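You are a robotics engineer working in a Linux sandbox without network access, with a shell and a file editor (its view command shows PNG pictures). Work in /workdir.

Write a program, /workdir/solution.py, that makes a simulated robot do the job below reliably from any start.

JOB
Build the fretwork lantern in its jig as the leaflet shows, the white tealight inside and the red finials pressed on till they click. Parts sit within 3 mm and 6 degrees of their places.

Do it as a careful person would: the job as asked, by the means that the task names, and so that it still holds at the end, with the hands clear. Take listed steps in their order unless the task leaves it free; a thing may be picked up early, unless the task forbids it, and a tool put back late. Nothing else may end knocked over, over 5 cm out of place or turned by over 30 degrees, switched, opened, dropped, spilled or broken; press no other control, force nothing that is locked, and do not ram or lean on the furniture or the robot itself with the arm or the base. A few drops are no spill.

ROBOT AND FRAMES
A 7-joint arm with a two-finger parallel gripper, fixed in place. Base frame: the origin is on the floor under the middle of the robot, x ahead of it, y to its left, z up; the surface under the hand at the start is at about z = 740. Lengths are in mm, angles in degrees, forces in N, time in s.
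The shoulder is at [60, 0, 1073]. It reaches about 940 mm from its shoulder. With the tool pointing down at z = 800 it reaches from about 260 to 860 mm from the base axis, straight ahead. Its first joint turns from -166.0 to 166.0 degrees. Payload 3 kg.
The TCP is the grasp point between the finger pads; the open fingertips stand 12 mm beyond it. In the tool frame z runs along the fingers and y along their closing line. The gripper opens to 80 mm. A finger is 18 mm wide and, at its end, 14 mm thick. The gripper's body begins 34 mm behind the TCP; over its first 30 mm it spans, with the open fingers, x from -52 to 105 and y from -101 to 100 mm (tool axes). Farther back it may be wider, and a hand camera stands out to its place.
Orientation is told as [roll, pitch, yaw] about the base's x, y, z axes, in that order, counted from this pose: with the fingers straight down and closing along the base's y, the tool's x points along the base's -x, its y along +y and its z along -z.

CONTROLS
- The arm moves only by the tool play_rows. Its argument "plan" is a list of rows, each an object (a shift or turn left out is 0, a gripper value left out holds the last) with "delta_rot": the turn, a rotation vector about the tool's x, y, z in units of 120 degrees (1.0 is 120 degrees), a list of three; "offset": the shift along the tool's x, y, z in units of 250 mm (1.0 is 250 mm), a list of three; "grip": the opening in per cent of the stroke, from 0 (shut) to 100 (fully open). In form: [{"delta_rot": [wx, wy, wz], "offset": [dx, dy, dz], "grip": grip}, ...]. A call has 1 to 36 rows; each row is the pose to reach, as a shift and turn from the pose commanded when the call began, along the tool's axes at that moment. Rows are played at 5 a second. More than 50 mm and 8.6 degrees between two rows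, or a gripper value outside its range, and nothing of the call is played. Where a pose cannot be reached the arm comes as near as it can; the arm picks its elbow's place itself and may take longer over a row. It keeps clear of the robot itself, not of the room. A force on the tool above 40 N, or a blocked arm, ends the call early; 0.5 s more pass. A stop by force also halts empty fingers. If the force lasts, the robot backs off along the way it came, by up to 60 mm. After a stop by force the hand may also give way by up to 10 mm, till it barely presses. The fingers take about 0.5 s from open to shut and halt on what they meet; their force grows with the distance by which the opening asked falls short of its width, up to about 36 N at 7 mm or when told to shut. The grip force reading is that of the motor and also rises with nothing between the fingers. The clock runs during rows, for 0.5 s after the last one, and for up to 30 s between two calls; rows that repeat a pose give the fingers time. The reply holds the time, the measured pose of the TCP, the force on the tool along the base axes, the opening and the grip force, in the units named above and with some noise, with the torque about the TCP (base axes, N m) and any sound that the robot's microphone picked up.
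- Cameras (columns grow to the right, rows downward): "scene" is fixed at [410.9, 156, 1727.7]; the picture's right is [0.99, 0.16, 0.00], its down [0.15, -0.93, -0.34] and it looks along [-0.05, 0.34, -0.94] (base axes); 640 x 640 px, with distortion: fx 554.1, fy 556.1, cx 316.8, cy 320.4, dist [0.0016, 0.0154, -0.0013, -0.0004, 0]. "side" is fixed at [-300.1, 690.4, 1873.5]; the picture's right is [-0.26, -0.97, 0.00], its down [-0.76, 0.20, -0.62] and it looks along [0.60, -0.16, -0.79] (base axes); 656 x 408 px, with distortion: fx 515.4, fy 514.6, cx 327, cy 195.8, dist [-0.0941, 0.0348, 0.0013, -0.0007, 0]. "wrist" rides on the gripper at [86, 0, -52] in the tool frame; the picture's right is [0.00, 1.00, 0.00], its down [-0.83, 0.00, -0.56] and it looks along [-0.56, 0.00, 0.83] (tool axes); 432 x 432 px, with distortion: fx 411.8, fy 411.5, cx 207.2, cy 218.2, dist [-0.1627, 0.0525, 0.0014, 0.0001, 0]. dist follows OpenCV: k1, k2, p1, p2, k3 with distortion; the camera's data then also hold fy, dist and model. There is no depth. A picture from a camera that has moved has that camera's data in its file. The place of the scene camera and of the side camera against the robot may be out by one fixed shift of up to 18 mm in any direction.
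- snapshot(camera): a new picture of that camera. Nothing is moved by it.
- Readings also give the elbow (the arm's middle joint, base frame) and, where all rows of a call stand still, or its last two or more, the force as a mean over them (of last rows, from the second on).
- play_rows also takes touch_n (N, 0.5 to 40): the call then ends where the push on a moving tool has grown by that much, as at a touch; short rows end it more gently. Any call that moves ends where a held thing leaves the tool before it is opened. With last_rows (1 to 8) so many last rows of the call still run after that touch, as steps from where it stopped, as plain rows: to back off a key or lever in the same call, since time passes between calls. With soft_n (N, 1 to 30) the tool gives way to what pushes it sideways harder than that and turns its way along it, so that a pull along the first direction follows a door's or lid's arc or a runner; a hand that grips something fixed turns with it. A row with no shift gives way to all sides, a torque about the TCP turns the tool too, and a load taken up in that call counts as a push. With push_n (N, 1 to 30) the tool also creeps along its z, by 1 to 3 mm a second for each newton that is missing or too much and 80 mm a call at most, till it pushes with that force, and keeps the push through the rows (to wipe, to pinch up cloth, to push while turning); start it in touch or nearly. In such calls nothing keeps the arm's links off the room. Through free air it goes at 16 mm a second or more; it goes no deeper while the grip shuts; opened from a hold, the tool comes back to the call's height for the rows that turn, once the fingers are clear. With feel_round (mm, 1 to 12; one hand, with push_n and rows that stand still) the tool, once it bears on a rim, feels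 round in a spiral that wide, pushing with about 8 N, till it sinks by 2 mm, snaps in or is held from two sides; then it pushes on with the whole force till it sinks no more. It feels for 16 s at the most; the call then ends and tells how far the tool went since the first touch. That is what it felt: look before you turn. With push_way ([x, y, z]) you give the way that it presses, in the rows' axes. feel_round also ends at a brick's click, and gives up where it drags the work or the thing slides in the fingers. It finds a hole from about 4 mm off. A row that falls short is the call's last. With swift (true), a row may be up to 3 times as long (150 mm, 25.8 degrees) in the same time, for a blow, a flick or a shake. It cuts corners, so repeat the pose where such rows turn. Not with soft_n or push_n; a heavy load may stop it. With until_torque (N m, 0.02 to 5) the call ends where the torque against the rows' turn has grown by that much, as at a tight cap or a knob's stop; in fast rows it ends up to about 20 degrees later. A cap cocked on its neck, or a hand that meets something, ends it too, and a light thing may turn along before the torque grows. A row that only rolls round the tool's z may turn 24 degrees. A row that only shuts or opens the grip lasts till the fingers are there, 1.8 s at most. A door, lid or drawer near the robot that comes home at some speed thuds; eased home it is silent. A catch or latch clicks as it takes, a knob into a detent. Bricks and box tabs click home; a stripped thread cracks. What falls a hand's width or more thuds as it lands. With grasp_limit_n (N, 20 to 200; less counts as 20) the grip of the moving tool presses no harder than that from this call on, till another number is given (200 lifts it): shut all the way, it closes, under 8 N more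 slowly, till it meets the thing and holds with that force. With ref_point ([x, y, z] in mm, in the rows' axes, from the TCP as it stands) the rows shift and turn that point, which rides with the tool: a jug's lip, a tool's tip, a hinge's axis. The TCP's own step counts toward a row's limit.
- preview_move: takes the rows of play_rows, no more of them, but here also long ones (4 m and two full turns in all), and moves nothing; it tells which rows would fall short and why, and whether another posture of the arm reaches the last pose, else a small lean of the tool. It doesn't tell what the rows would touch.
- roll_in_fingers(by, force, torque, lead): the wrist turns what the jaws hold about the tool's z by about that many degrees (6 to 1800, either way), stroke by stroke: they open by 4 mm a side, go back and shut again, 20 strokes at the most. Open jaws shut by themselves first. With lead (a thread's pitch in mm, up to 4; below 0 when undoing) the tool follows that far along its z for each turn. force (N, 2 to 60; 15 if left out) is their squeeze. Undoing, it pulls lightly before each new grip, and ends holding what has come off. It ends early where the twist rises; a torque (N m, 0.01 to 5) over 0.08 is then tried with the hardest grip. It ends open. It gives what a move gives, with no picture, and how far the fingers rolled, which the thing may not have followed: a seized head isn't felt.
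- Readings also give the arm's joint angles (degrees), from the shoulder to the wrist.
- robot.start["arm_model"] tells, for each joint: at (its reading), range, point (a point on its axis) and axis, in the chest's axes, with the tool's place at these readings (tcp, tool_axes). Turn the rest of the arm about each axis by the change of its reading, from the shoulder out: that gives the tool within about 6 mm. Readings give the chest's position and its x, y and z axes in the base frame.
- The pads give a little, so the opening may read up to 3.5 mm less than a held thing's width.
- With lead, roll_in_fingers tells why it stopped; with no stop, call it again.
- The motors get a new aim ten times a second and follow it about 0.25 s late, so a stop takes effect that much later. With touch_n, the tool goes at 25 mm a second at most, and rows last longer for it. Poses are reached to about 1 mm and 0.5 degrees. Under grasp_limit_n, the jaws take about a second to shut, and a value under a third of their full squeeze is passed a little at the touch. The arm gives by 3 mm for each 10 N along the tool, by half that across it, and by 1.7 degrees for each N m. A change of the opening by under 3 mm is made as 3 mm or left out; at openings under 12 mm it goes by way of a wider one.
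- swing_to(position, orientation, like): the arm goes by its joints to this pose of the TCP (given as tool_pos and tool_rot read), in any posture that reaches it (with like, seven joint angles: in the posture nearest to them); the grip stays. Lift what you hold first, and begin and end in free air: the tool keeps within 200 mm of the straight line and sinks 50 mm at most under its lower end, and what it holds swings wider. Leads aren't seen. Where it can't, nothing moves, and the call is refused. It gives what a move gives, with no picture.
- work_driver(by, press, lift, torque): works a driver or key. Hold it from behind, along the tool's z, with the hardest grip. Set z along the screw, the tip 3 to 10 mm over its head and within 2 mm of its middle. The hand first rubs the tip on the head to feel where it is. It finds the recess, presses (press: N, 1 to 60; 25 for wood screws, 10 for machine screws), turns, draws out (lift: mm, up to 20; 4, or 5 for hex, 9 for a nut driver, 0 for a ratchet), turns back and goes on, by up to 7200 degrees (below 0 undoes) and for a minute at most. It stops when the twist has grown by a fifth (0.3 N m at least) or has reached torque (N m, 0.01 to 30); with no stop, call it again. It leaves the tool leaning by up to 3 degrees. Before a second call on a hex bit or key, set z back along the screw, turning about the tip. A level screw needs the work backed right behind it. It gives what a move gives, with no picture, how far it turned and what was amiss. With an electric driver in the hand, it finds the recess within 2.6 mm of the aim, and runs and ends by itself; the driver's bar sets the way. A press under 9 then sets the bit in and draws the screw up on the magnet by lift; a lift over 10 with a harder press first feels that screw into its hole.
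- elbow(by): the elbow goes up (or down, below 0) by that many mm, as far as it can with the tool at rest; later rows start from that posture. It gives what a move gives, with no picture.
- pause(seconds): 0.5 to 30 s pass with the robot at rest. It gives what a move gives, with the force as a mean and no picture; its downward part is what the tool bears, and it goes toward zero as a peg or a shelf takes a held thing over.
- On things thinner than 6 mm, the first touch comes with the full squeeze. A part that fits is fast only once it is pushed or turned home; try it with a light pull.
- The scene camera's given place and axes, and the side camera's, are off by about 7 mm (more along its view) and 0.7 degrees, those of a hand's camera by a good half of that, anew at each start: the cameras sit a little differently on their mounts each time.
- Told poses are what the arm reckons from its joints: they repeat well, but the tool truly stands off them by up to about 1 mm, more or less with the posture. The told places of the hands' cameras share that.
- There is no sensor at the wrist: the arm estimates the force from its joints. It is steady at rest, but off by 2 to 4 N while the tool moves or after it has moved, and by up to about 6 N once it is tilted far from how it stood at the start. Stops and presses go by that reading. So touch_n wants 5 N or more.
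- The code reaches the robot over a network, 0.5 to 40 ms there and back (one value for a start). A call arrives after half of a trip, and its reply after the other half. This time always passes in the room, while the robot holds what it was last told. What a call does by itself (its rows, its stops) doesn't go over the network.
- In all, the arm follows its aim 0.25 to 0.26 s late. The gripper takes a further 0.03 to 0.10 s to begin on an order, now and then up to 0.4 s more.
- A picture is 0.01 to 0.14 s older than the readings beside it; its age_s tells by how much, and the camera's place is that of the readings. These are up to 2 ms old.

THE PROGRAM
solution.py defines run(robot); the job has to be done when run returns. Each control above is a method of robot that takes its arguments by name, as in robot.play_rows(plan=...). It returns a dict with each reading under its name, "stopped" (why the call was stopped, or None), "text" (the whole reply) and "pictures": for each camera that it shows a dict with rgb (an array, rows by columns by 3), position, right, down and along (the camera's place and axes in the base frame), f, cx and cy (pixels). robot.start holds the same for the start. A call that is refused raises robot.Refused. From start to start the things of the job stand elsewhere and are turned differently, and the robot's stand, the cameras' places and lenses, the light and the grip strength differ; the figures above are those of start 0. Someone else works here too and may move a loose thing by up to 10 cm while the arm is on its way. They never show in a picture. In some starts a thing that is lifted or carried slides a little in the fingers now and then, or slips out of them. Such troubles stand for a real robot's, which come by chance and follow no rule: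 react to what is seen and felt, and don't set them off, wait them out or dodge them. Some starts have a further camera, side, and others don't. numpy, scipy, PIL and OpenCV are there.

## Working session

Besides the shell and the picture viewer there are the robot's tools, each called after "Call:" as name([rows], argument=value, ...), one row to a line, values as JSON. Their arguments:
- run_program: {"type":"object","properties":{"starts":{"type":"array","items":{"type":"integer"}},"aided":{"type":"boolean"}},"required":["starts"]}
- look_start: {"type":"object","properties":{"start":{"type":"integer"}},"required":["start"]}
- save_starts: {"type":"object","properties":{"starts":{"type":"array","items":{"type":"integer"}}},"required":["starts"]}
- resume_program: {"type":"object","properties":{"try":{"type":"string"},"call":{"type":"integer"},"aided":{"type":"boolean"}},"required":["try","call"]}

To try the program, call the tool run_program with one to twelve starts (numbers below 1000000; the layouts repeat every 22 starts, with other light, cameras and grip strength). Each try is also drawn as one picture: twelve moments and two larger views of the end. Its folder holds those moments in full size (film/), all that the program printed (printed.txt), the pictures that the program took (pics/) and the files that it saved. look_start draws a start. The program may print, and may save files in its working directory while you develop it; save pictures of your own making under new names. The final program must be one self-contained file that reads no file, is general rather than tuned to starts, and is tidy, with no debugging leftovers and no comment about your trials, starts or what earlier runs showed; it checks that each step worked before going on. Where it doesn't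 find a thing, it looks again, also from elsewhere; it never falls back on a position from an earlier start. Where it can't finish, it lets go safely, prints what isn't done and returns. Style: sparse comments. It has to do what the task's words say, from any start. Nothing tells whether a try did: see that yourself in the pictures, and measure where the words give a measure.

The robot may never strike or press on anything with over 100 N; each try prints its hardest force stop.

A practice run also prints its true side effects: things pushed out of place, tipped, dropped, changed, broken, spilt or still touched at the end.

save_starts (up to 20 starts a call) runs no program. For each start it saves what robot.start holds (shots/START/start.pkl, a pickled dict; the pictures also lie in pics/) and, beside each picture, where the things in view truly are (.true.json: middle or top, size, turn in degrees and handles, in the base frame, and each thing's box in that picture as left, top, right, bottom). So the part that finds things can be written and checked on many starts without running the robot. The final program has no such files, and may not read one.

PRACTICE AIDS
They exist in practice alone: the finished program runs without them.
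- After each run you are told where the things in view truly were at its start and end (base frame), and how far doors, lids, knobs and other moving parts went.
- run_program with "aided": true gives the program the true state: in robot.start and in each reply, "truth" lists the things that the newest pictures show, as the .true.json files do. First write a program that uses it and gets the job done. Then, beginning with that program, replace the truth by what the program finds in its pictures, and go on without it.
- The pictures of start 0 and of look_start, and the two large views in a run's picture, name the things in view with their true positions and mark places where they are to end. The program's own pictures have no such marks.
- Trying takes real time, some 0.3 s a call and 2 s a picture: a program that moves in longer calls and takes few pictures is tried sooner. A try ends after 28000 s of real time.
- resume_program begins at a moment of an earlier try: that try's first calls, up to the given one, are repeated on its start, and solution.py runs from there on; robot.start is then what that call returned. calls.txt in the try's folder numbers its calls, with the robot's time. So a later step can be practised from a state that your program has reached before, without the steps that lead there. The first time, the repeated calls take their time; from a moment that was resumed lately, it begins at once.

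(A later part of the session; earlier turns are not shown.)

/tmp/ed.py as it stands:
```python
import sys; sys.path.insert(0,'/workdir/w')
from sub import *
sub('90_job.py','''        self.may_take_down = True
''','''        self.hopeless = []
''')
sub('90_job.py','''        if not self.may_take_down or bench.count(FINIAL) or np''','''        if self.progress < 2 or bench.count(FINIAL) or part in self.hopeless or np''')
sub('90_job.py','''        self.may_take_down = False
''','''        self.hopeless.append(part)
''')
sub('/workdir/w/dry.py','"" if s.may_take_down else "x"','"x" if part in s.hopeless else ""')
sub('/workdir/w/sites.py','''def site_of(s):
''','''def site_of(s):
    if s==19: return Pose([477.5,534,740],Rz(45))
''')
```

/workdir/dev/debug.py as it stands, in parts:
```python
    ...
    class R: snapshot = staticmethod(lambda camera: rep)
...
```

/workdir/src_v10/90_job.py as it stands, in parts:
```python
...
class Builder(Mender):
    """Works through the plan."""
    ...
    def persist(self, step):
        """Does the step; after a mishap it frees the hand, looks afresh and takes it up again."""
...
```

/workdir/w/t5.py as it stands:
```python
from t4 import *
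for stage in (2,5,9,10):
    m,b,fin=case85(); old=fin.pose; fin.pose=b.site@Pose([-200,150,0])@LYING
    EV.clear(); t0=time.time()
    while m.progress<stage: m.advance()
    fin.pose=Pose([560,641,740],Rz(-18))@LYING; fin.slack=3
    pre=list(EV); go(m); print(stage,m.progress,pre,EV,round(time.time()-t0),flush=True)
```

```bash
cd /workdir && cat w/t15.py; echo ----; cat w/t24.py; echo ----; cat w/t23.py; echo; python3 w/t24.py 049; ls runs | tail -14; ls dev; cat dev/res.py | head -80; cat w/mkres.py
```

```text
import cv2,glob,numpy as np,sys
def row(run,n):
    fs=sorted(glob.glob(f'/workdir/runs/{run}/pics/*.png')); k=[i for i,f in enumerate(fs) if f.endswith(f'{n:03d}_scene.png')][0]
    prev=[f for f in fs[:k] if 'scene' in f][-1]; ims=[]
    for f in (prev,fs[k-2],fs[k-1],fs[k],fs[k+1]):
        im=cv2.imread(f)
        if 'scene' in f: im=im[60:520,80:540]
        im=cv2.resize(im,(260,260),interpolation=cv2.INTER_AREA); cv2.putText(im,run[9:]+':'+f.split('/')[-1][:3],(5,20),0,0.6,(0,255,255),2); ims.append(im)
    return np.hstack(ims)
cv2.imwrite('/workdir/w/m.png',np.vstack([row(f'{sys.argv[1]}_start{s}',n) for s,n in eval(sys.argv[2])]))
----
import glob,re,sys
d=f'/workdir/runs/{sys.argv[1]}'
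S=[int(l.split()[0]) for l in open(d+'/calls.txt') if 'snapshot' in l]
P=sorted((int(f.split('/')[-1].split('_')[0]),'scene' in f) for f in glob.glob(d+'/pics/*.png')); P=[p for p in P if p[0]]
print(len(S),len(P),[(p[0],s) for p,s in zip(P,S) if p[1]][:16])
----
import cv2,glob,sys,numpy as np
run=sys.argv[1]; fs=sorted(glob.glob(f'/workdir/runs/{run}/pics/*_scene.png'),key=lambda f:int(f.split('/')[-1].split('_')[0]))[int(sys.argv[2]):int(sys.argv[3])]
x,y,w=map(int,sys.argv[4].split(',')); size=int(sys.argv[5]); k=int(sys.argv[6]); ims=[]
for f in fs:
    im=cv2.resize(cv2.imread(f)[y:y+w,x:x+w],(size,size),interpolation=cv2.INTER_AREA); cv2.putText(im,f.split('/')[-1].split('_')[0],(5,20),0,0.6,(0,255,255),2); ims.append(im)
ims+=[np.zeros_like(ims[0])]*(-len(ims)%k)
cv2.imwrite('/workdir/w/m.png',np.vstack([np.hstack(ims[i:i+k]) for i in range(0,len(ims),k)]))

048_start158
048_start166
049_start147
049_start148
049_start149
049_start152
049_start153
049_start154
049_start155
049_start156
049_start157
049_start159
049_start160
049_start161
debug.py
drop.py
e1.py
e2.py
e3.py
e4.py
e5.py
e6.py
e7.py
e8.py
e9.py
f1.py
f2.py
lib0.py
p1.py
p2.py
p3.py
p4.py
res.py
t1.py
t2.py
t3.py
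t4.py
t5.py

def resumed(robot):
    st = dict(robot.start); st['arm_model'] = {'at': [-59.5, 0.92, -0.95, 127.78, 0.0, 51.23, -60.53], 'range': [[-164.0, 164.0], [-99.0, 99.0], [-164.0, 164.0], [6.0, 174.0], [-164.0, 164.0], [-33.0, 179.0], [-209.0, 119.0]], 'point': [[60.0, 0.0, 0.0], [60.0, 0.0, 0.0], [62.6, -4.3, 316.0], [103.2, -76.1, 314.6], [276.4, -381.7, 138.9], [276.4, -381.7, 138.9], [319.9, -458.4, 32.0]], 'axis': [[0.0, 0.0, 1.0], [0.8616, 0.5075, 0.0], [0.0081, -0.0138, 0.9999], [0.8699, 0.4932, -0.0003], [0.3847, -0.679, -0.6252], [0.87, 0.4931, -0.0002], [0.0005, -0.0012, -1.0]], 'slides': [False, False, False, False, False, False, False], 'tcp': [319.9, -458.5, -68.0], 'tool_axes': [[-1.0, -0.0013, -0.0005], [-0.0013, 1.0, -0.0012], [0.0005, -0.0012, -1.0]]} if 'arm_model' not in st else st['arm_model']
    b = Builder.__new__(Builder); B[0] = b; robot.start.update(arm_model=st['arm_model'])
    b.arm = Arm(robot); b.held = b.hold = b.busy = b.grasp = b.gripped = b.source = None; b.failed = []
    b.arm.mount, b.arm.joint_error = Pose([88.32466590465071, -2.674929206242723, -54.674199427298504],[[0.0019347347264418425, -0.82810011584469, -0.5605768947607005], [0.9999777900689671, -0.001973129095673902, 0.006366013694418686], [-0.0063777872592319824, -0.5605767609342925, 0.8280779063168474]]), np.array([0.0, 0.08, 0.0, 0.05, -0.04, -0.01, -0.04]); b.arm.read(b.arm.reply); b.arm.aim = b.arm.pose
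    b.bench = Bench(Pose([427.8691984246435, -511.84037578081904, 739.2334311633449],[[0.7081856259517904, 0.7060262878925054, 0.0], [-0.7060262878925054, 0.7081856259517904, 0.0], [0.0, 0.0, 1.0000000000000002]]), Pose([-543.7536264204774, 42.888840686605434, 1281.359573584605],[[-0.09091478216299596, -0.9259571181188069, 0.36652137425990405], [-0.9958584888156031, 0.08475885785926834, -0.03289082346636314], [-0.0006104409538108272, -0.36799368393969206, -0.9298280894565059]]), Pose([160.843414975595, 82.19990630448828, 2.0407381612130848e-05],[[0.9988338214104008, 0.04828040182326278, -2.545662269845025e-06], [-0.04828040181833351, 0.9988338214119531, 1.963546895393595e-06], [2.637494406121955e-06, -1.8383514517626238e-06, 0.999999999994832]])); b.bench.base = Pose([427.76617929242786, -511.8916086325214, 739.2334311633449],[[0.7079692735108869, 0.7062432355530686, 0.0], [-0.7062432355530686, 0.7079692735108869, 0.0], [0.0, 0.0, 1.0000000000000002]])
    b.bench.others = [Box(-vec(*[18.933303833007812, 6.057888031005859, 12.5]),[18.933303833007812, 6.057888031005859, 12.5],Pose([295.5977783203125, -36.981689453125, 751.7334311633449],[[0.728524230880835, -0.6850200325680177, 0.0], [0.6850200325680177, 0.728524230880835, 0.0], [0.0, 0.0, 1.0]])),Box(-vec(*[19.200563430786133, 80.92924499511719, 12.5]),[19.200563430786133, 80.92924499511719, 12.5],Pose([70.69471740722656, -885.9323120117188, 751.7334311633449],[[0.8475739265380868, -0.5306773398712344, 0.0], [0.5306773398712344, 0.8475739265380868, 0.0], [0.0, 0.0, 1.0]])),Box(-vec(*[29.83185577392578, 122.95426177978516, 12.5]),[29.83185577392578, 122.95426177978516, 12.5],Pose([107.96293640136719, -841.0677490234375, 751.7334311633449],[[0.709385036227745, -0.7048211619809391, 0.0], [0.7048211619809391, 0.709385036227745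, 0.0], [0.0, 0.0, 1.0]]))]
    b.bearing = -50.64660457942231
    b.bench.parts.append(Part(POST, Pose([427.6833294704526, -444.00940819745153, 761.2334311633449],[[-0.7062432355530687, 0.7079692735108868, 0.0], [-0.7079692735108868, -0.7062432355530687, 0.0], [0.0, 0.0, 1.0000000000000002]]), 0.5)); b.bench.parts[-1].built = True
    b.bench.parts.append(Part(POST, Pose([495.64837972749774, -511.8087588105461, 761.2334311633449],[[-0.7079692735108868, -0.7062432355530687, 0.0], [0.7062432355530687, -0.7079692735108868, 0.0], [0.0, 0.0, 1.0000000000000002]]), 0.5)); b.bench.parts[-1].built = True
    b.bench.parts.append(Part(POST, Pose([359.883978857358, -511.9744584544967, 761.2334311633449],[[0.7079692735108869, 0.7062432355530686, 0.0], [-0.7062432355530686, 0.7079692735108869, 0.0], [0.0, 0.0, 1.0000000000000002]]), 0.5)); b.bench.parts[-1].built = True
    b.bench.parts.append(Part(POST, Pose([427.84902911440315, -579.7738090675913, 761.2334311633449],[[0.7062432355530687, -0.7079692735108868, 0.0], [0.7079692735108868, 0.7062432355530687, 0.0], [0.0, 0.0, 1.0000000000000002]]), 0.5)); b.bench.parts[-1].built = True
    b.bench.parts.append(Part(PANEL, Pose([393.7836541639053, -477.9919333259741, 761.2334311633449],[[0.7062432355530687, -0.7079692735108868, 0.0], [0.7079692735108868, 0.7062432355530687, 0.0], [0.0, 0.0, 1.0000000000000002]]), 0.5)); b.bench.parts[-1].built = True
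    b.bench.parts.append(Part(PANEL, Pose([461.74870442095045, -545.7912839390688, 761.2334311633449],[[0.7062432355530687, -0.7079692735108868, 0.0], [0.7079692735108868, 0.7062432355530687, 0.0], [0.0, 0.0, 1.0000000000000002]]), 0.5)); b.bench.parts[-1].built = True
    b.bench.parts.append(Part(TEALIGHT, Pose([427.76617929242786, -511.8916086325214, 753.7334311633449],[[0.7062432355530687, -0.7079692735108868, 0.0], [0.7079692735108868, 0.7062432355530687, 0.0], [0.0, 0.0, 1.0000000000000002]]), 0.5)); b.bench.parts[-1].built = True
    b.bench.parts.append(Part(PANEL, Pose([393.86650398588057, -545.8741337610439, 761.2334311633449],[[0.7079692735108869, 0.7062432355530686, 0.0], [-0.7062432355530686, 0.7079692735108869, 0.0], [0.0, 0.0, 1.0000000000000002]]), 0.5)); b.bench.parts[-1].built = True
    b.bench.parts.append(Part(ROOF, Pose([331.77252975845977, -683.2573026136213, 739.2334306324622],[[0.5665884975520692, -0.8240008946842703, -1.1001112835416035e-06], [0.8240008946849955, 0.5665884975513573, 9.067519000614042e-07], [-1.238539776261266e-07, -1.4202478785996157e-06, 0.9999999999989835]]), 3.0)); b.bench.parts[-1].built = False
    b.bench.parts.append(Part(FINIAL, Pose([209.02146332780922, -639.298157360183, 749.0334304001921],[[2.864283258014877e-08, -0.10425482457413321, 0.9945506178938385], [3.864369502288087e-09, 0.9945506178938389, 0.10425482457413317], [-0.9999999999999992, 8.571575903210466e-10, 2.8889626005367412e-08]]), 3.0)); b.bench.parts[-1].built = False
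    b.bench.parts.append(Part(FINIAL, Pose([189.20753661951832, -531.3090670949135, 749.0334307641848],[[1.481282929153057e-08, -0.714631294337101, -0.6995013317743436], [-1.4450228065428137e-08, -0.6995013317743438, 0.7146312943371008], [-1.0000000000000002, -4.777575931910308e-10, -2.0688179002634845e-08]]), 3.0)); b.bench.parts[-1].built = False
    b.bench.parts.append(Part(FINIAL, Pose([241.36463142453027, -822.7682835028202, 749.0334306146459],[[-2.111225769022748e-10, -0.7983932681153337, 0.6021363545145877], [3.0066398470791965e-09, 0.6021363545145876, 0.7983932681153338], [-0.9999999999999999, 1.9789660010045027e-09, 2.2733564347436853e-09]]), 3.0)); b.bench.parts[-1].built = False
    b.bench.parts.append(Part(FINIAL, Pose([119.43409995993122, -772.6586272024665, 749.0334308992295],[[1.0636782979132951e-08, -0.23219606096971865, 0.9726690029347836], [-1.2128855910718951e-09, 0.9726690029347838, 0.2321960609697187], [-1.0, -3.649555327686287e-09, 1.0064441838093102e-08]]), 3.0)); b.bench.parts[-1].built = False
    return b, Part(PANEL, Pose([496.27318737167167, -162.8517132454132, 741.2440959306299],[[0.7059945631268176, -0.18652941475135926, 0.6832118663108027], [0.7081212490495101, 0.20180242003982685, -0.6766388105264366], [-0.011660766695894456, 0.9615001615697139, 0.27455685353215864]]), 1.0, True)
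# usage: mkres.py run/ hunt_index  -> dev/res.py (resumed(robot) gives a Builder), prints the call number
from hunt import *
import re
run,k=sys.argv[1],int(sys.argv[2])
b,shape,views,t,i=hunts(run)[k]
v=views[-1]; m=v.hand.inv()@v.pose
l=[l for l in open(f'/workdir/runs/{run}notes.txt') if l.startswith('mount')][0]
je=[float(x) for x in re.search(r'je \[(.*?)\]',l)[1].split()]
P=lambda a:f'Pose({a.p.tolist()},{a.R.tolist()})'
s=f'''
def resumed(robot):
    st = dict(robot.start); st['arm_model'] = {pickle.load(open(f"/workdir/shots/{int(run.split('start')[1][:-1])%22}/start.pkl","rb"))["arm_model"]!r} if 'arm_model' not in st else st['arm_model']
    b = Builder.__new__(Builder); B[0] = b; robot.start.update(arm_model=st['arm_model'])
    b.arm = Arm(robot); b.held = b.hold = b.busy = b.grasp = b.gripped = b.source = None; b.tried = []
    b.arm.mount, b.arm.joint_error = {P(m)}, np.array({je}); b.arm.read(b.arm.reply); b.arm.aim = b.arm.pose
    b.bench = Bench({P(b.site)}, {P(b.eye)}, {P(b.leaflet)}); b.bench.base = {P(b.base)}
    b.bench.others = [{",".join(f"Box(-vec(*{o.half.tolist()}),{o.half.tolist()},{P(o.pose)})" for o in b.others)}]
    b.bearing = {heading(views[0].on_level(views[0].centre,TABLE)[0])}
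'''
for p in b.parts: s+=f'    b.bench.parts.append(Part({p.shape.name.upper()}, {P(p.pose)}, {p.slack})); b.bench.parts[-1].built = {p.built}\n'
for u in views: b.weigh(u,shape)
share,pose=track_down(views[:4],shape,b.site,[]); share,pose=track_down(views,shape,b.site,[pose])
pose=min(alike(shape,right_way_up(views,pose) if shape is PANEL else pose),key=lambda p:p.R[2,0])
s+=f'    return b, Part({shape.name.upper()}, {P(pose)}, 1.0, True)\n'
open('/workdir/dev/res.py','w').write(s)
c=views[0].l['clock']; print('clock',c, b.site.inv()(pose(shape.middle)), b.site.R.T@pose.R)
for l in open(f'/workdir/runs/{run}calls.txt'):
    mm=re.search(r'([\d.]+) s',l)
    if mm and abs(float(mm[1])-c)<1.5: print(l.strip()[:150])Traceback (most recent call last):
  File "/workdir/w/t24.py", line 3, in <module>
    S=[int(l.split()[0]) for l in open(d+'/calls.txt') if 'snapshot' in l]
                                  ~~~~^^^^^^^^^^^^^^^^
FileNotFoundError: [Errno 2] No such file or directory: '/workdir/runs/049/calls.txt'
```

```bash
cd /workdir && for s in 147 148 149 152 153 154 155 156 157 159 160 161; do echo -n "$s: "; python3 w/t24.py 049_start$s; done; python3 w/t15.py 049 "[(149,342),(152,145),(152,382),(153,395),(160,162)]"; ls runs/049_start160; cat runs/049_start160/printed.txt
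```

```text
147: 54 54 [(6, 5), (70, 58), (102, 85), (204, 174), (299, 261), (326, 287)]
148: 55 55 [(4, 4), (68, 57), (98, 82), (218, 187), (315, 277), (341, 302)]
149: 60 60 [(4, 4), (68, 57), (98, 82), (237, 205), (329, 291), (342, 303), (345, 306), (368, 328)]
152: 68 68 [(6, 5), (70, 58), (102, 83), (145, 119), (242, 207), (336, 295), (362, 320), (382, 339), (385, 342)]
153: 56 56 [(6, 5), (70, 58), (100, 83), (196, 166), (293, 255), (318, 279), (395, 351)]
154: 57 57 [(4, 4), (65, 55), (97, 82), (218, 188), (322, 283), (345, 305)]
155: 54 54 [(4, 4), (68, 57), (103, 86), (204, 175), (306, 269), (332, 294)]
156: 54 54 [(6, 5), (75, 61), (107, 88), (205, 174), (319, 279), (344, 303)]
157: 252 252 [(4, 4), (68, 57), (99, 83), (188, 160), (230, 197), (355, 314), (482, 435), (606, 555), (645, 593), (769, 714), (898, 840), (1112, 1050), (1234, 1170), (1360, 1294), (1458, 1391), (1629, 1560)]
159: 57 57 [(4, 4), (68, 57), (102, 86), (256, 222), (355, 315), (379, 338)]
160: 391 391 [(4, 4), (68, 57), (89, 74), (162, 136), (260, 226), (347, 308), (478, 433), (559, 511), (596, 547), (676, 625), (761, 708), (799, 745), (910, 854), (992, 935), (1028, 971), (1108, 1050)]
161: 55 55 [(6, 5), (70, 58), (100, 83), (238, 205), (342, 302), (369, 328)]
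calls.txt
film
film.png
pics
printed.txt
solution.py
Stopped: no panel can be taken. Not built in: panel, roof, finial, finial, finial, finial.
```

View /workdir/w/m.png

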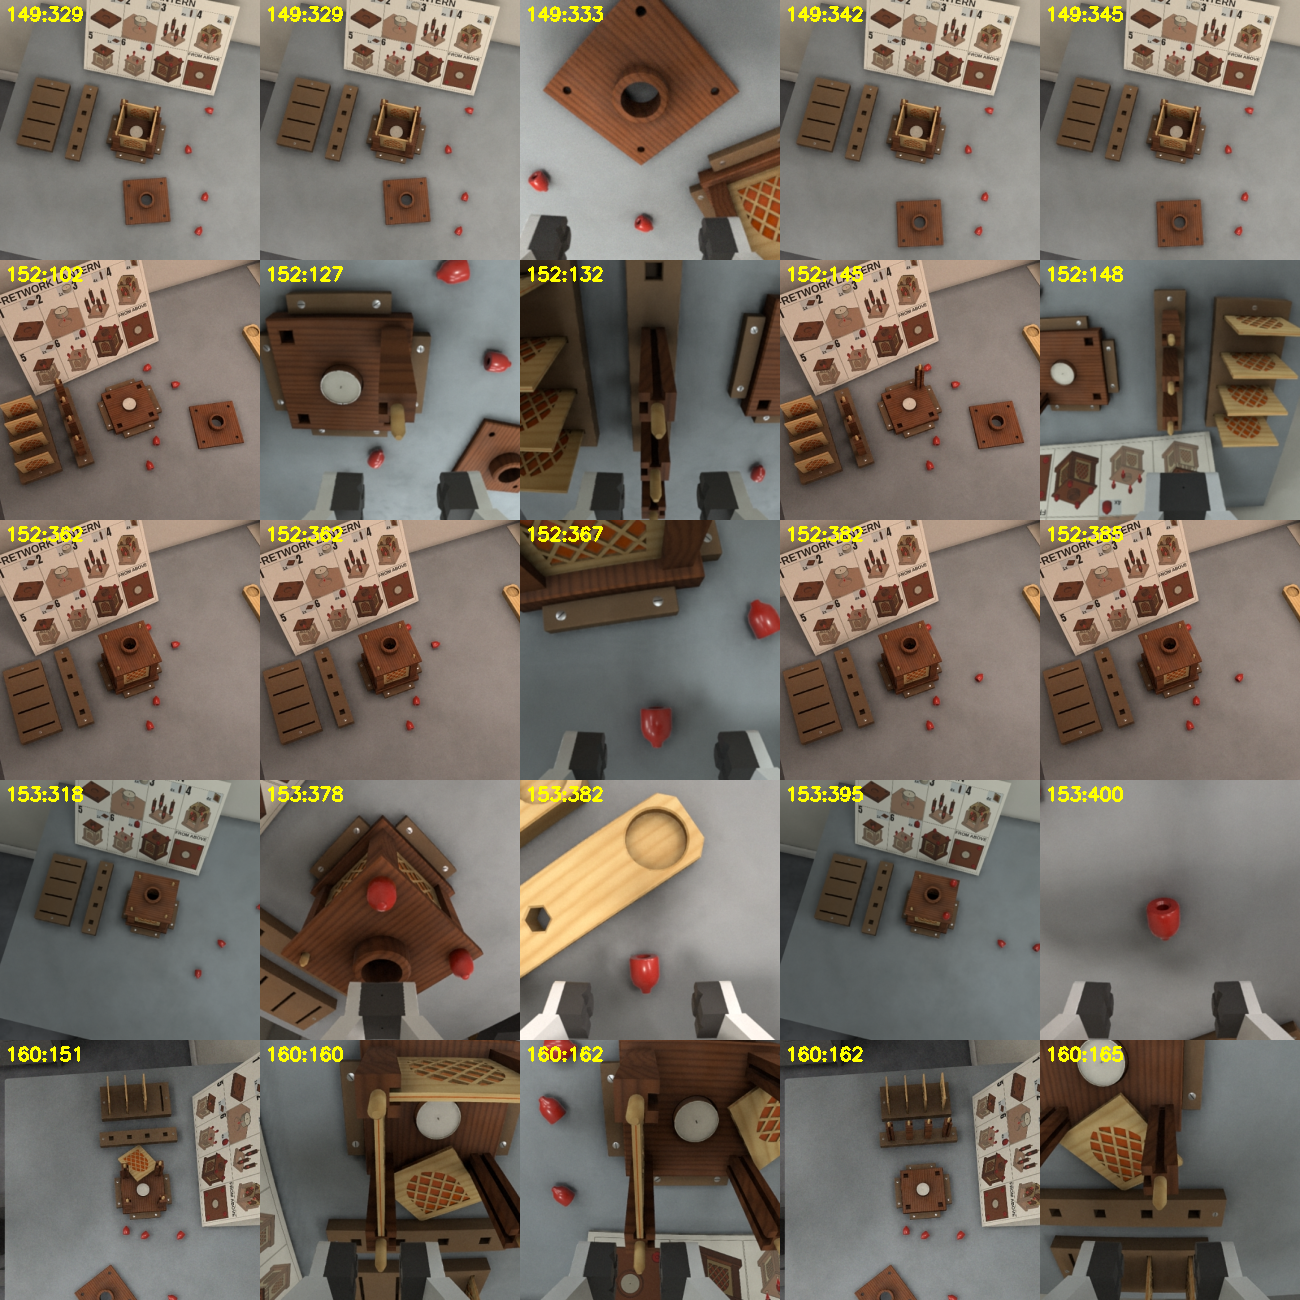

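```bash
cd /workdir && python3 w/t23.py 049_start160 4 25 220,120,220 260 5; cat src/85_mend.py | sed -n 1,30p; ls src; cat mk; cat dev/debug.py; cat dev/drop.py; cat dev/e9.py dev/p4.py
```

```text
# ---------------------------------------------------------------- putting things right

def pushes(part, table, left):
    """Ways to push a part along, about so far left of its middle: the tool behind it, the direction, and a cost."""
    points, flattest = part.pose(np.vstack(part.shape.pieces)), min(part.pose.R.T, key=lambda axis: abs(axis[2]))
    for bearing in heading(flattest) + np.arange(0, 360, 30 if part.shape in (TEALIGHT, FINIAL) else 90):
        way = Rz(bearing) @ X
        along = (points - part.middle) @ way
        floor = max(points[along < along.min() + 20, 2].min(), table) + 1.2
        for off, yaw, pitch in itertools.product((0, 8, -8) + (16, -16) * (part.shape is POST), range(0, 360, 30), (0, 20, 28, 35, -20)):
            behind = part.middle + (along.min() - 21) * way + (left + off) * np.cross(Z, way)
            if not pitch or yaw % 180 == 90 or part.shape is not PANEL:
                yield over(behind, bearing + yaw, pitch, floor), way, 0.3 * abs(pitch) + 15 * (yaw % 90 > 0) + abs(off)


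def arc(wall, yaw, length, angles):
    """The tool's poses in which the edge of a fingertip turns a panel up about its foot at the wall."""
    return [wall @ Pose([14 + length * np.cos(a) + 2.5 * np.sin(a), 0, 12 + length * np.sin(a) + 1.2 * np.cos(a)], tool(yaw))
            for a in np.radians(angles)]


class Mender(Handler):
    """Finds parts that have got away, and brings them to where they can be taken the right way."""

    def survey(self, side=1, tidy=True):
        self.stand_aside(side)
        view = self.arm.overview()
        self.bench.survey(view, tidy)
10_core.py
20_view.py
30_arm.py
40_kit.py
50_room.py
60_bench.py
70_hand.py
75_grasp.py
80_take.py
85_mend.py
90_job.py
#!/bin/bash
cd /workdir
if [ "$1" = final ]; then cat src/*.py | grep -v '^ *note(' > solution.py; else cat src/*.py dev/debug.py "$@" > solution.py; fi
python3 -m pyflakes solution.py 2>/dev/null | head; python3 -c "import ast;ast.parse(open('solution.py').read())"; wc -l solution.py


# ---- dev only
import pickle, time, traceback, sys, resource
np.set_printoptions(suppress=True, precision=2, linewidth=220)
LOG = []; B = [None]; T0 = time.time(); OUT = open('notes.txt', 'w')
def say(*a):
    print(*a, file=OUT, flush=True)
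def _truth(part, near):
    t = [x for x in (LAST[0] or []) if part.shape.name in x['name']]
    return min(t, key=lambda x: np.linalg.norm(np.array(x['centre']) - near), default=None)
LAST = [None]
def rel(a, b):
    d = a.inv() @ b
    return np.r_[d.p, turn_of(d.R)]
def note(what, part=None, *a):
    b = B[0]; arm = b.arm
    if what == 'trace': return say(traceback.format_exc())
    if what == 'look':
        arm.look(); t = _truth(part, arm.pose.p) if part else None
        if t: say(f"{arm.reply['clock']:6.1f} #{len(LOG)-1} look {part.shape.name} w {arm.width}", arm.pose.inv()(t['centre']).round(1), t['tilt'])
        return
    s = f"{arm.reply['clock']:6.1f} #{len(LOG)-1} {what} {part.shape.name if part else ''}"
    if LOG: LOG[-1].setdefault('notes', []).append((what, part.shape.name if part else None, [(x.p, x.R) if isinstance(x, Pose) else x for x in a if not isinstance(x, Grasp)], (part.pose.p, part.pose.R) if part else None))
    if what == 'spot':
        t = _truth(part, a[1](part.shape.middle))
        say(s, f'{a[0]:.2f}', 'moved', a[1].p - part.pose.p, np.round(part.pose.gap(a[1])[1], 1), 'site', b.bench.site.inv()(a[1].p), ('true', np.array(t['centre']) - a[1](part.shape.middle)) if t else '')
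    elif what == 'hold':
        if a[0]: say(s, 'SLID', a[0])
    elif what == 'check':
        say(s, f'{a[0]:.2f}', a[2])
    elif what == 'grip':
        say(s, a[0], 'F', arm.reply['grasp_force'], arm.force, 'err', rel(a[1].pose, arm.pose), 'rot', np.round(arm.reply['tool_rot']), 'q', arm.q.round())
    else:
        say(s, *a, 'z', round(arm.pose.p[2], 1), 'F', arm.force, 'STOP' if arm.stopped else '')
_look, _over, _read = Arm.look, Arm.overview, Arm.read
def look(self):
    rep = self.robot.snapshot(camera='wrist'); LAST[0] = rep.get('truth')
    class R: snapshot = staticmethod(lambda camera: rep)
    robot, self.robot = self.robot, R
    try: v = _look(self)
    finally: self.robot = robot
    b = B[0]
    LOG.append(dict(pic=rep['pictures']['wrist'], truth=rep.get('truth'), cam=(v.pose.p, v.pose.R), hand=(v.hand.p, v.hand.R), told=(v.told.p, v.told.R), joints=v.joints, width=self.width, hidden=v.hidden.copy(),
                    held=b.held.shape.name if b.held else None, hold=(b.hold.p, b.hold.R) if b.held else None, clock=self.reply['clock']))
    return v
def overview(self, camera='scene'):
    rep = self.robot.snapshot(camera=camera); LAST[0] = rep.get('truth')
    LOG.append(dict(pic=rep['pictures'][camera], truth=rep.get('truth'), scene=True, clock=self.reply['clock']))
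    return View(rep['pictures'][camera])
KEYS = {'heard', 'mean force', "joints allow a turn about the tool's z of", 'stopped', 'text', 'clock', 'tool_pos', 'tool_rot', 'contact_force', 'wrist_torque', 'width', 'grasp_force', 'joint angles', 'elbow', 'chest position', 'chest axes', 'pictures', 'arm_model', 'truth', 'taken', 'stops so far'}
def read(self, reply):
    _read(self, reply); self.force = np.array(reply["contact_force"], float)
    extra = {k: v for k, v in reply.items() if k not in KEYS and not k.startswith('stopped in')}
    if extra or reply.get('heard') or (self.stopped and 'as much as was asked' not in str(self.stopped)): say(f"{reply['clock']:6.1f}    >>", str(self.stopped)[:90], extra, reply.get('heard'), 'z', round(self.pose.p[2], 1), 'F', self.force, 'w', self.width)
Arm.look, Arm.overview, Arm.read = look, overview, read
_init, _cal = Mover.__init__, Mover.calibrate
def init(self, robot):
    B[0] = self; _init(self, robot)
def calibrate(self):
    _cal(self); say('mount', rel(MOUNT, self.arm.mount), 'je', self.arm.joint_error, 'site', self.bench.site.p, round(self.bench.site.yaw, 2), 'base', rel(self.bench.site, self.bench.base))
Mover.__init__, Mover.calibrate = init, calibrate
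_run = run
def run(robot):
    try: _run(robot)
    except Exception: say(traceback.format_exc()); print(traceback.format_exc()[-600:])
    b = B[0]
    print('clock', b.arm.reply['clock'], 'real', round(time.time() - T0), 'MB', resource.getrusage(0).ru_maxrss // 1000)
    pickle.dump(dict(log=LOG, site=(b.bench.site.p, b.bench.site.R) if b.bench else None, base=(b.bench.base.p, b.bench.base.R) if b.bench else None), open('log.pkl', 'wb'))
_look_for = Builder.look_for
def look_for(self, shape, near, overview, *g):
    n0 = len(LOG)
    for t in LAST[0] or []:
        if shape.name in t['name'] and all(np.linalg.norm(p.middle - t['centre']) > 8 for p in self.bench.parts): say('   true', t['name'], self.bench.site.inv()(t['centre']).round(), t['tilt'], round(wrap(t['yaw'] - self.bench.site.yaw)))
    b = self.bench
    LOG[-1].setdefault('hunts', []).append(dict(shape=shape.name, near=near, first=n0, eye=(b.eye.p, b.eye.R), leaflet=(b.leaflet.p, b.leaflet.R), others=[(o.pose.p, o.pose.R, o.half) for o in b.others],
        parts=[(p.shape.name, p.pose.p, p.pose.R, p.slack, p.built) for p in b.parts]))
    h = LOG[-1]['hunts'][-1]
    found = _look_for(self, shape, near, overview, *g); pose = found and found.pose
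    h['last'] = len(LOG)
    if pose:
        t = _truth(Part(shape, pose, 0), pose(shape.middle))
        if t: say('   FOUND err', np.array(t['centre']) - pose(shape.middle), 'tilt', t['tilt'], round(np.degrees(np.arccos(pose.R[2, 2])), 1))
    return found
Builder.look_for = look_for
RNG = [None]
def drop_in_transit(b, goal, like, u):
    arm = b.arm; (first, last), postures = b.route(goal, like)
    P = [arm.pose.toward(first, t) for t in np.linspace(0, 1, 7)[1:]]
    q = np.linspace(postures[1], postures[-2], max(14, int(np.abs(postures[1] - postures[-2]).max() / 7)))
    P += [Pose(p, R) for p, R in zip(*arm.chain.forward(q)[:2])][1:] + [last.toward(goal, t) for t in np.linspace(0, 1, 4)[1:]] + [goal] * 2
    k = int(u * (len(P) - 2)); P = P[:k + 2]; w = arm.width
    Q, prev = [], arm.aim
    for p in P:
        d, a = prev.gap(p); n = int(max(d / 45, a / 8)) + 1
        Q += [prev.toward(p, (i + 1) / n) for i in range(n)]; prev = p
    P = Q; k = len(P) - 2
    while len(P) > 30:
        arm.play(P[:20]); P = P[20:]; k -= 20
    back = arm.aim.inv()
    rows = [{"offset": (d.p / 250).tolist(), "delta_rot": (turn_of(d.R) / 120).tolist()} for d in (back @ p for p in P)]
    for r in rows[k:]: r['grip'] = (w + 8) / 0.8
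    arm.read(arm.robot.play_rows(plan=rows)); arm.aim = arm.pose
    say('DROP', b.held.shape.name, round(u, 2), 'at', b.bench.site.inv()(arm.pose.p))
    arm.grip(0)
import sys
_travel = Mover.travel
DROPPLAN = {}
def travel(self, goal, like=None, detour=True):
    if self.held and DROPPLAN.get(self.held.shape) and not self.held.astray and like is not None and sys._getframe(2).f_code.co_name == 'build_in' and sys._getframe(1).f_code.co_name == 'put_in':
        u = DROPPLAN[self.held.shape].pop(0)
        if u is not None:
            drop_in_transit(self, goal, like, u)
            raise Mishap('dropped (dev)')
    return _travel(self, goal, like, detour)
Mover.travel = travel
def _run(robot):
    b = Builder(robot); rng = np.random.default_rng(int(abs(robot.start['tool_pos'][0] * 10) + abs(robot.start['tool_pos'][1] * 1000)))
    U = lambda: rng.uniform(0.02, 0.98)
    DROPPLAN.update(DROPS(rng, U))
    say({k.name: v for k, v in DROPPLAN.items()})
    try:
        b.persist(b.begin)
        for _ in range(40):
            if b.progress < (0, 0, 1, 5, 9, 10, 14)[UPTO]: b.persist(b.advance)
    except Trouble as e:
        say('TROUBLE', b.progress, e); print('TROUBLE', b.progress, e)
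    b.let_go(); b.stand_aside()
UPTO = 4
def DROPS(rng, U):
    V = lambda: rng.uniform(0.05, 0.45)
    return {POST: [None] * rng.integers(4) + [V()], PANEL: [None] * rng.integers(4) + [V()]}
```

View /workdir/w/m.png

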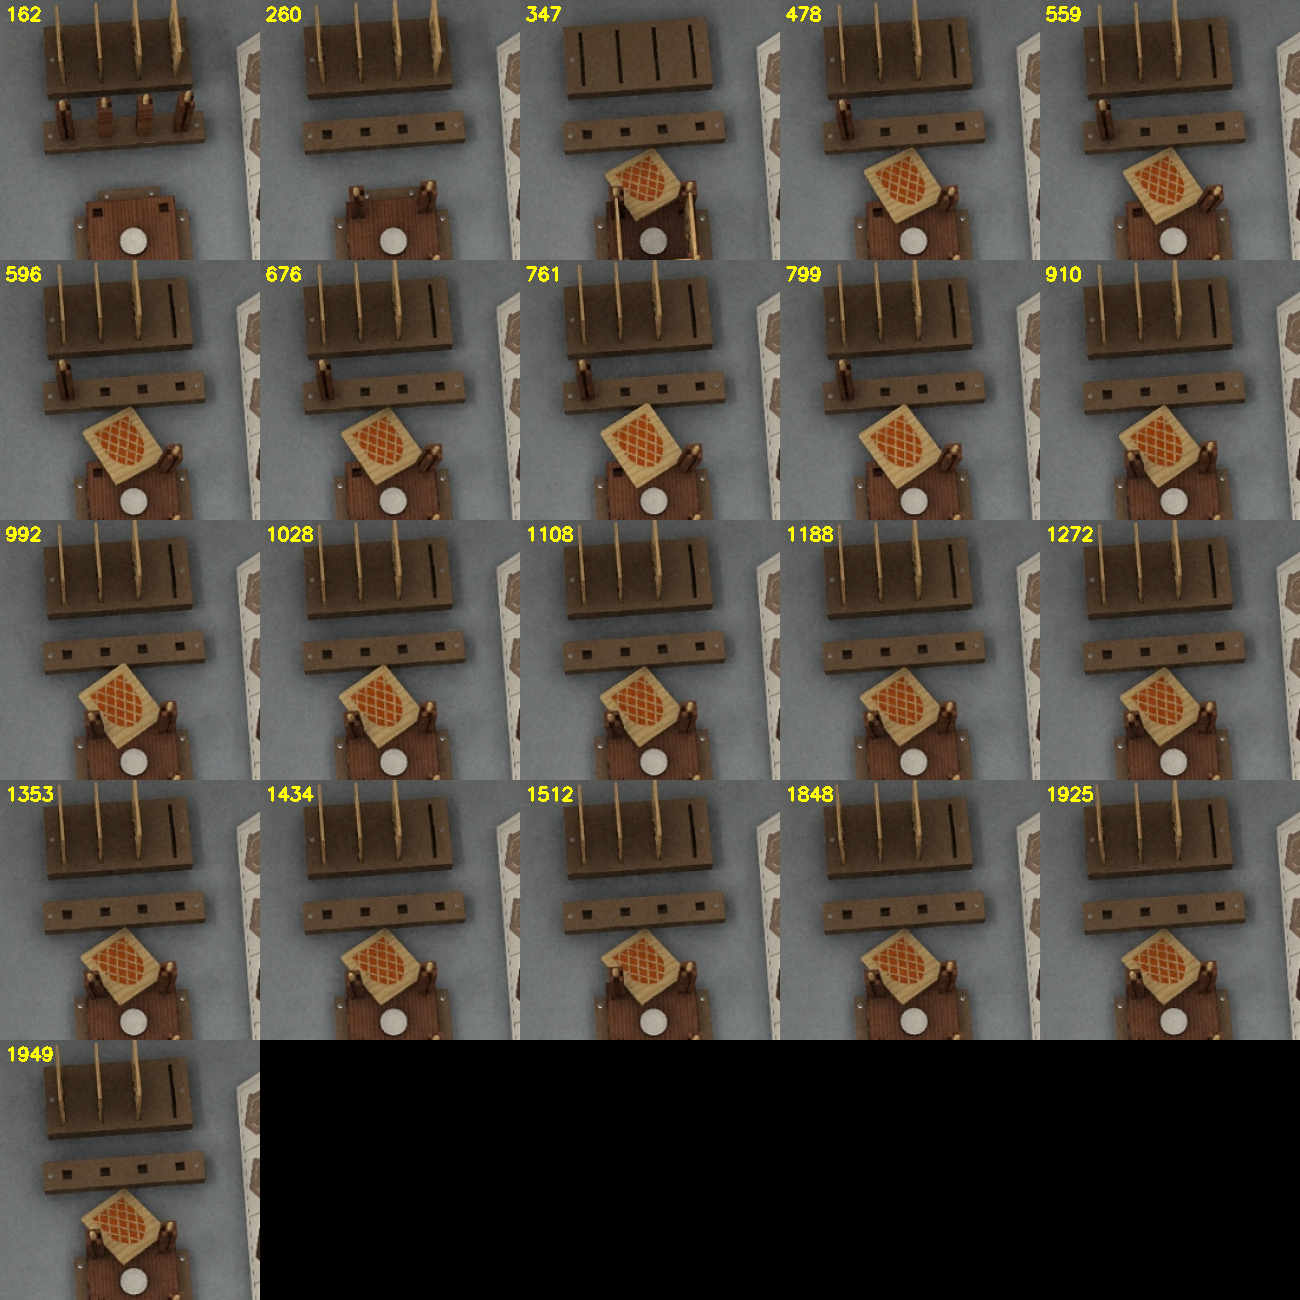

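```bash
cd /workdir && cp -r src src_v11 && cat w/ed.py | head -30; cat w/sub.py | head -20; cat dev/t5.py dev/t3.py | head -60
cat > dev/state.py <<'EOF'

def _run(robot):
    import base64
    b = Builder(robot); b.persist(b.begin); B_ = b.bench
    P = lambda a: (a.p.tolist(), a.R.tolist())
    st = dict(arm_model=robot.start['arm_model'], mount=P(b.arm.mount), je=b.arm.joint_error.tolist(), site=P(B_.site), base=P(B_.base), eye=P(B_.eye), leaflet=P(B_.leaflet),
              others=[(o.half.tolist(), P(o.pose)) for o in B_.others], bearing=b.bearing, parts=[(p.shape.name, P(p.pose), p.slack) for p in B_.parts])
    open('state.txt', 'w').write('\nSTATE = ' + repr(st) + '\n')
EOF
./mk dev/state.py; sed -n 300,312p runs/049_start160/calls.txt | cut -c1-160
```

```text
from sub import *
sub('80_take.py','''        width = arm.grip(0, 20 if part.shape is TEALIGHT else 200)
''','''        for limit in {TEALIGHT: [GENTLE], POST: [GENTLE, FIRM]}.get(part.shape, [FIRM]):
            width = arm.grip(0, limit)
''')
sub('80_take.py','''        if not -(7 if part.shape is FINIAL else 3.5) < width''','''        if arm.stopped or not -(7 if part.shape is FINIAL else 3.5) < width''')
sub('30_arm.py','''FINGER_END = 9.5
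''','''FINGER_END, GENTLE, FIRM = 9.5, 20, 200
''')
sub('30_arm.py','def grip(self, opening, limit=200):','def grip(self, opening, limit=FIRM):')
sub('30_arm.py','''        self.force = np.array(reply["contact_force"], float)
''','')
sub('/workdir/dev/debug.py','''    _read(self, reply)
''','''    _read(self, reply); self.force = np.array(reply["contact_force"], float)
''')
def sub(f,a,b):
    f='/workdir/src/'+f if '/' not in f else f
    s=open(f).read(); assert s.count(a)==1,(f,s.count(a),a); open(f,'w').write(s.replace(a,b))
def between(f,a,b,new):
    f='/workdir/src/'+f if '/' not in f else f
    s=open(f).read(); i=s.index(a); j=s.index(b,i) if b else len(s); open(f,'w').write(s[:i]+new+s[j:])
UPTO = 5
def _run(robot):
    b = Builder(robot)
    try:
        b.persist(b.begin)
        while b.progress < UPTO: b.persist(b.advance)
    except Trouble as e:
        say('TROUBLE', b.progress, e); print('TROUBLE', b.progress, e)
    b.let_go(); b.stand_aside()
UPTO = 2
_play = Arm.play
def play(self, poses, grip=None, **o):
    r = _play(self, poses, grip, **o)
    if np.linalg.norm(self.force) > 9: say(f"{self.reply['clock']:6.1f}    force", self.force, 'at', B[0].bench.site.inv()(self.pose.p), 'aim', B[0].bench.site.inv()(poses[-1].p), 'w', self.width, o)
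    return r
Arm.play = play
1820 solution.py
300 438.5 s play_rows
301 440.1 s play_rows
302 442.0 s swing_to
303 444.0 s play_rows
304 445.3 s play_rows
305 446.1 s play_rows
306 448.3 s swing_to
307 449.3 s play_rows
308 449.3 s snapshot
309 453.2 s swing_to
310 454.1 s play_rows
311 454.2 s snapshot
312 457.7 s swing_to
```

Call:
run_program(starts=[160])

```text
start 160: the program ran to its end; ended at 69 s after 57 calls; force stops 0; side effects: none; picture: runs/050_start160/film.png
truly, at the start (base frame, mm): white tealight middle [888.0, -290.0, 748.0], turned -87.0 degrees; lantern roof middle [535.0, -259.0, 755.0], turned -57.0 degrees; grooved post middle [581.0, 210.0, 815.0], turned -90.0 degrees; fretwork panel middle [581.0, 330.0, 794.0], turned -90.0 degrees; grooved post middle [637.0, 210.0, 815.0], turned 0.0 degrees; fretwork panel middle [637.0, 330.0, 794.0], turned -90.0 degrees; grooved post middle [693.0, 210.0, 815.0], turned 0.0 degrees; fretwork panel middle [693.0, 330.0, 794.0], turned -90.0 degrees; grooved post middle [749.0, 210.0, 815.0], turned -90.0 degrees; fretwork panel middle [749.0, 330.0, 794.0], turned -90.0 degrees; red finial middle [763.0, -104.0, 750.0], turned -139.0 degrees; red finial middle [658.0, -95.0, 750.0], turned -161.0 degrees; red finial middle [721.0, -277.0, 750.0], turned 145.0 degrees; red finial middle [606.0, -75.0, 750.0], turned 91.0 degrees; lantern base middle [665.0, 40.0, 751.0], turned -90.0 degrees
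truly, at the end (base frame, mm): white tealight middle [888.0, -290.0, 748.0], turned -87.0 degrees; lantern roof middle [535.0, -259.0, 755.0], turned -57.0 degrees; grooved post middle [581.0, 210.0, 815.0], turned -90.0 degrees; fretwork panel middle [581.0, 330.0, 794.0], turned -90.0 degrees; grooved post middle [637.0, 210.0, 815.0], turned 0.0 degrees; fretwork panel middle [637.0, 330.0, 794.0], turned -90.0 degrees; grooved post middle [693.0, 210.0, 815.0], turned 0.0 degrees; fretwork panel middle [693.0, 330.0, 794.0], turned -90.0 degrees; grooved post middle [749.0, 210.0, 815.0], turned -90.0 degrees; fretwork panel middle [749.0, 330.0, 794.0], turned -90.0 degrees; red finial middle [763.0, -104.0, 750.0], turned -139.0 degrees; red finial middle [658.0, -95.0, 750.0], turned -161.0 degrees; red finial middle [721.0, -277.0, 750.0], turned 145.0 degrees; red finial middle [606.0, -75.0, 750.0], turned 91.0 degrees
clock 69.0 real 36 MB 217
```

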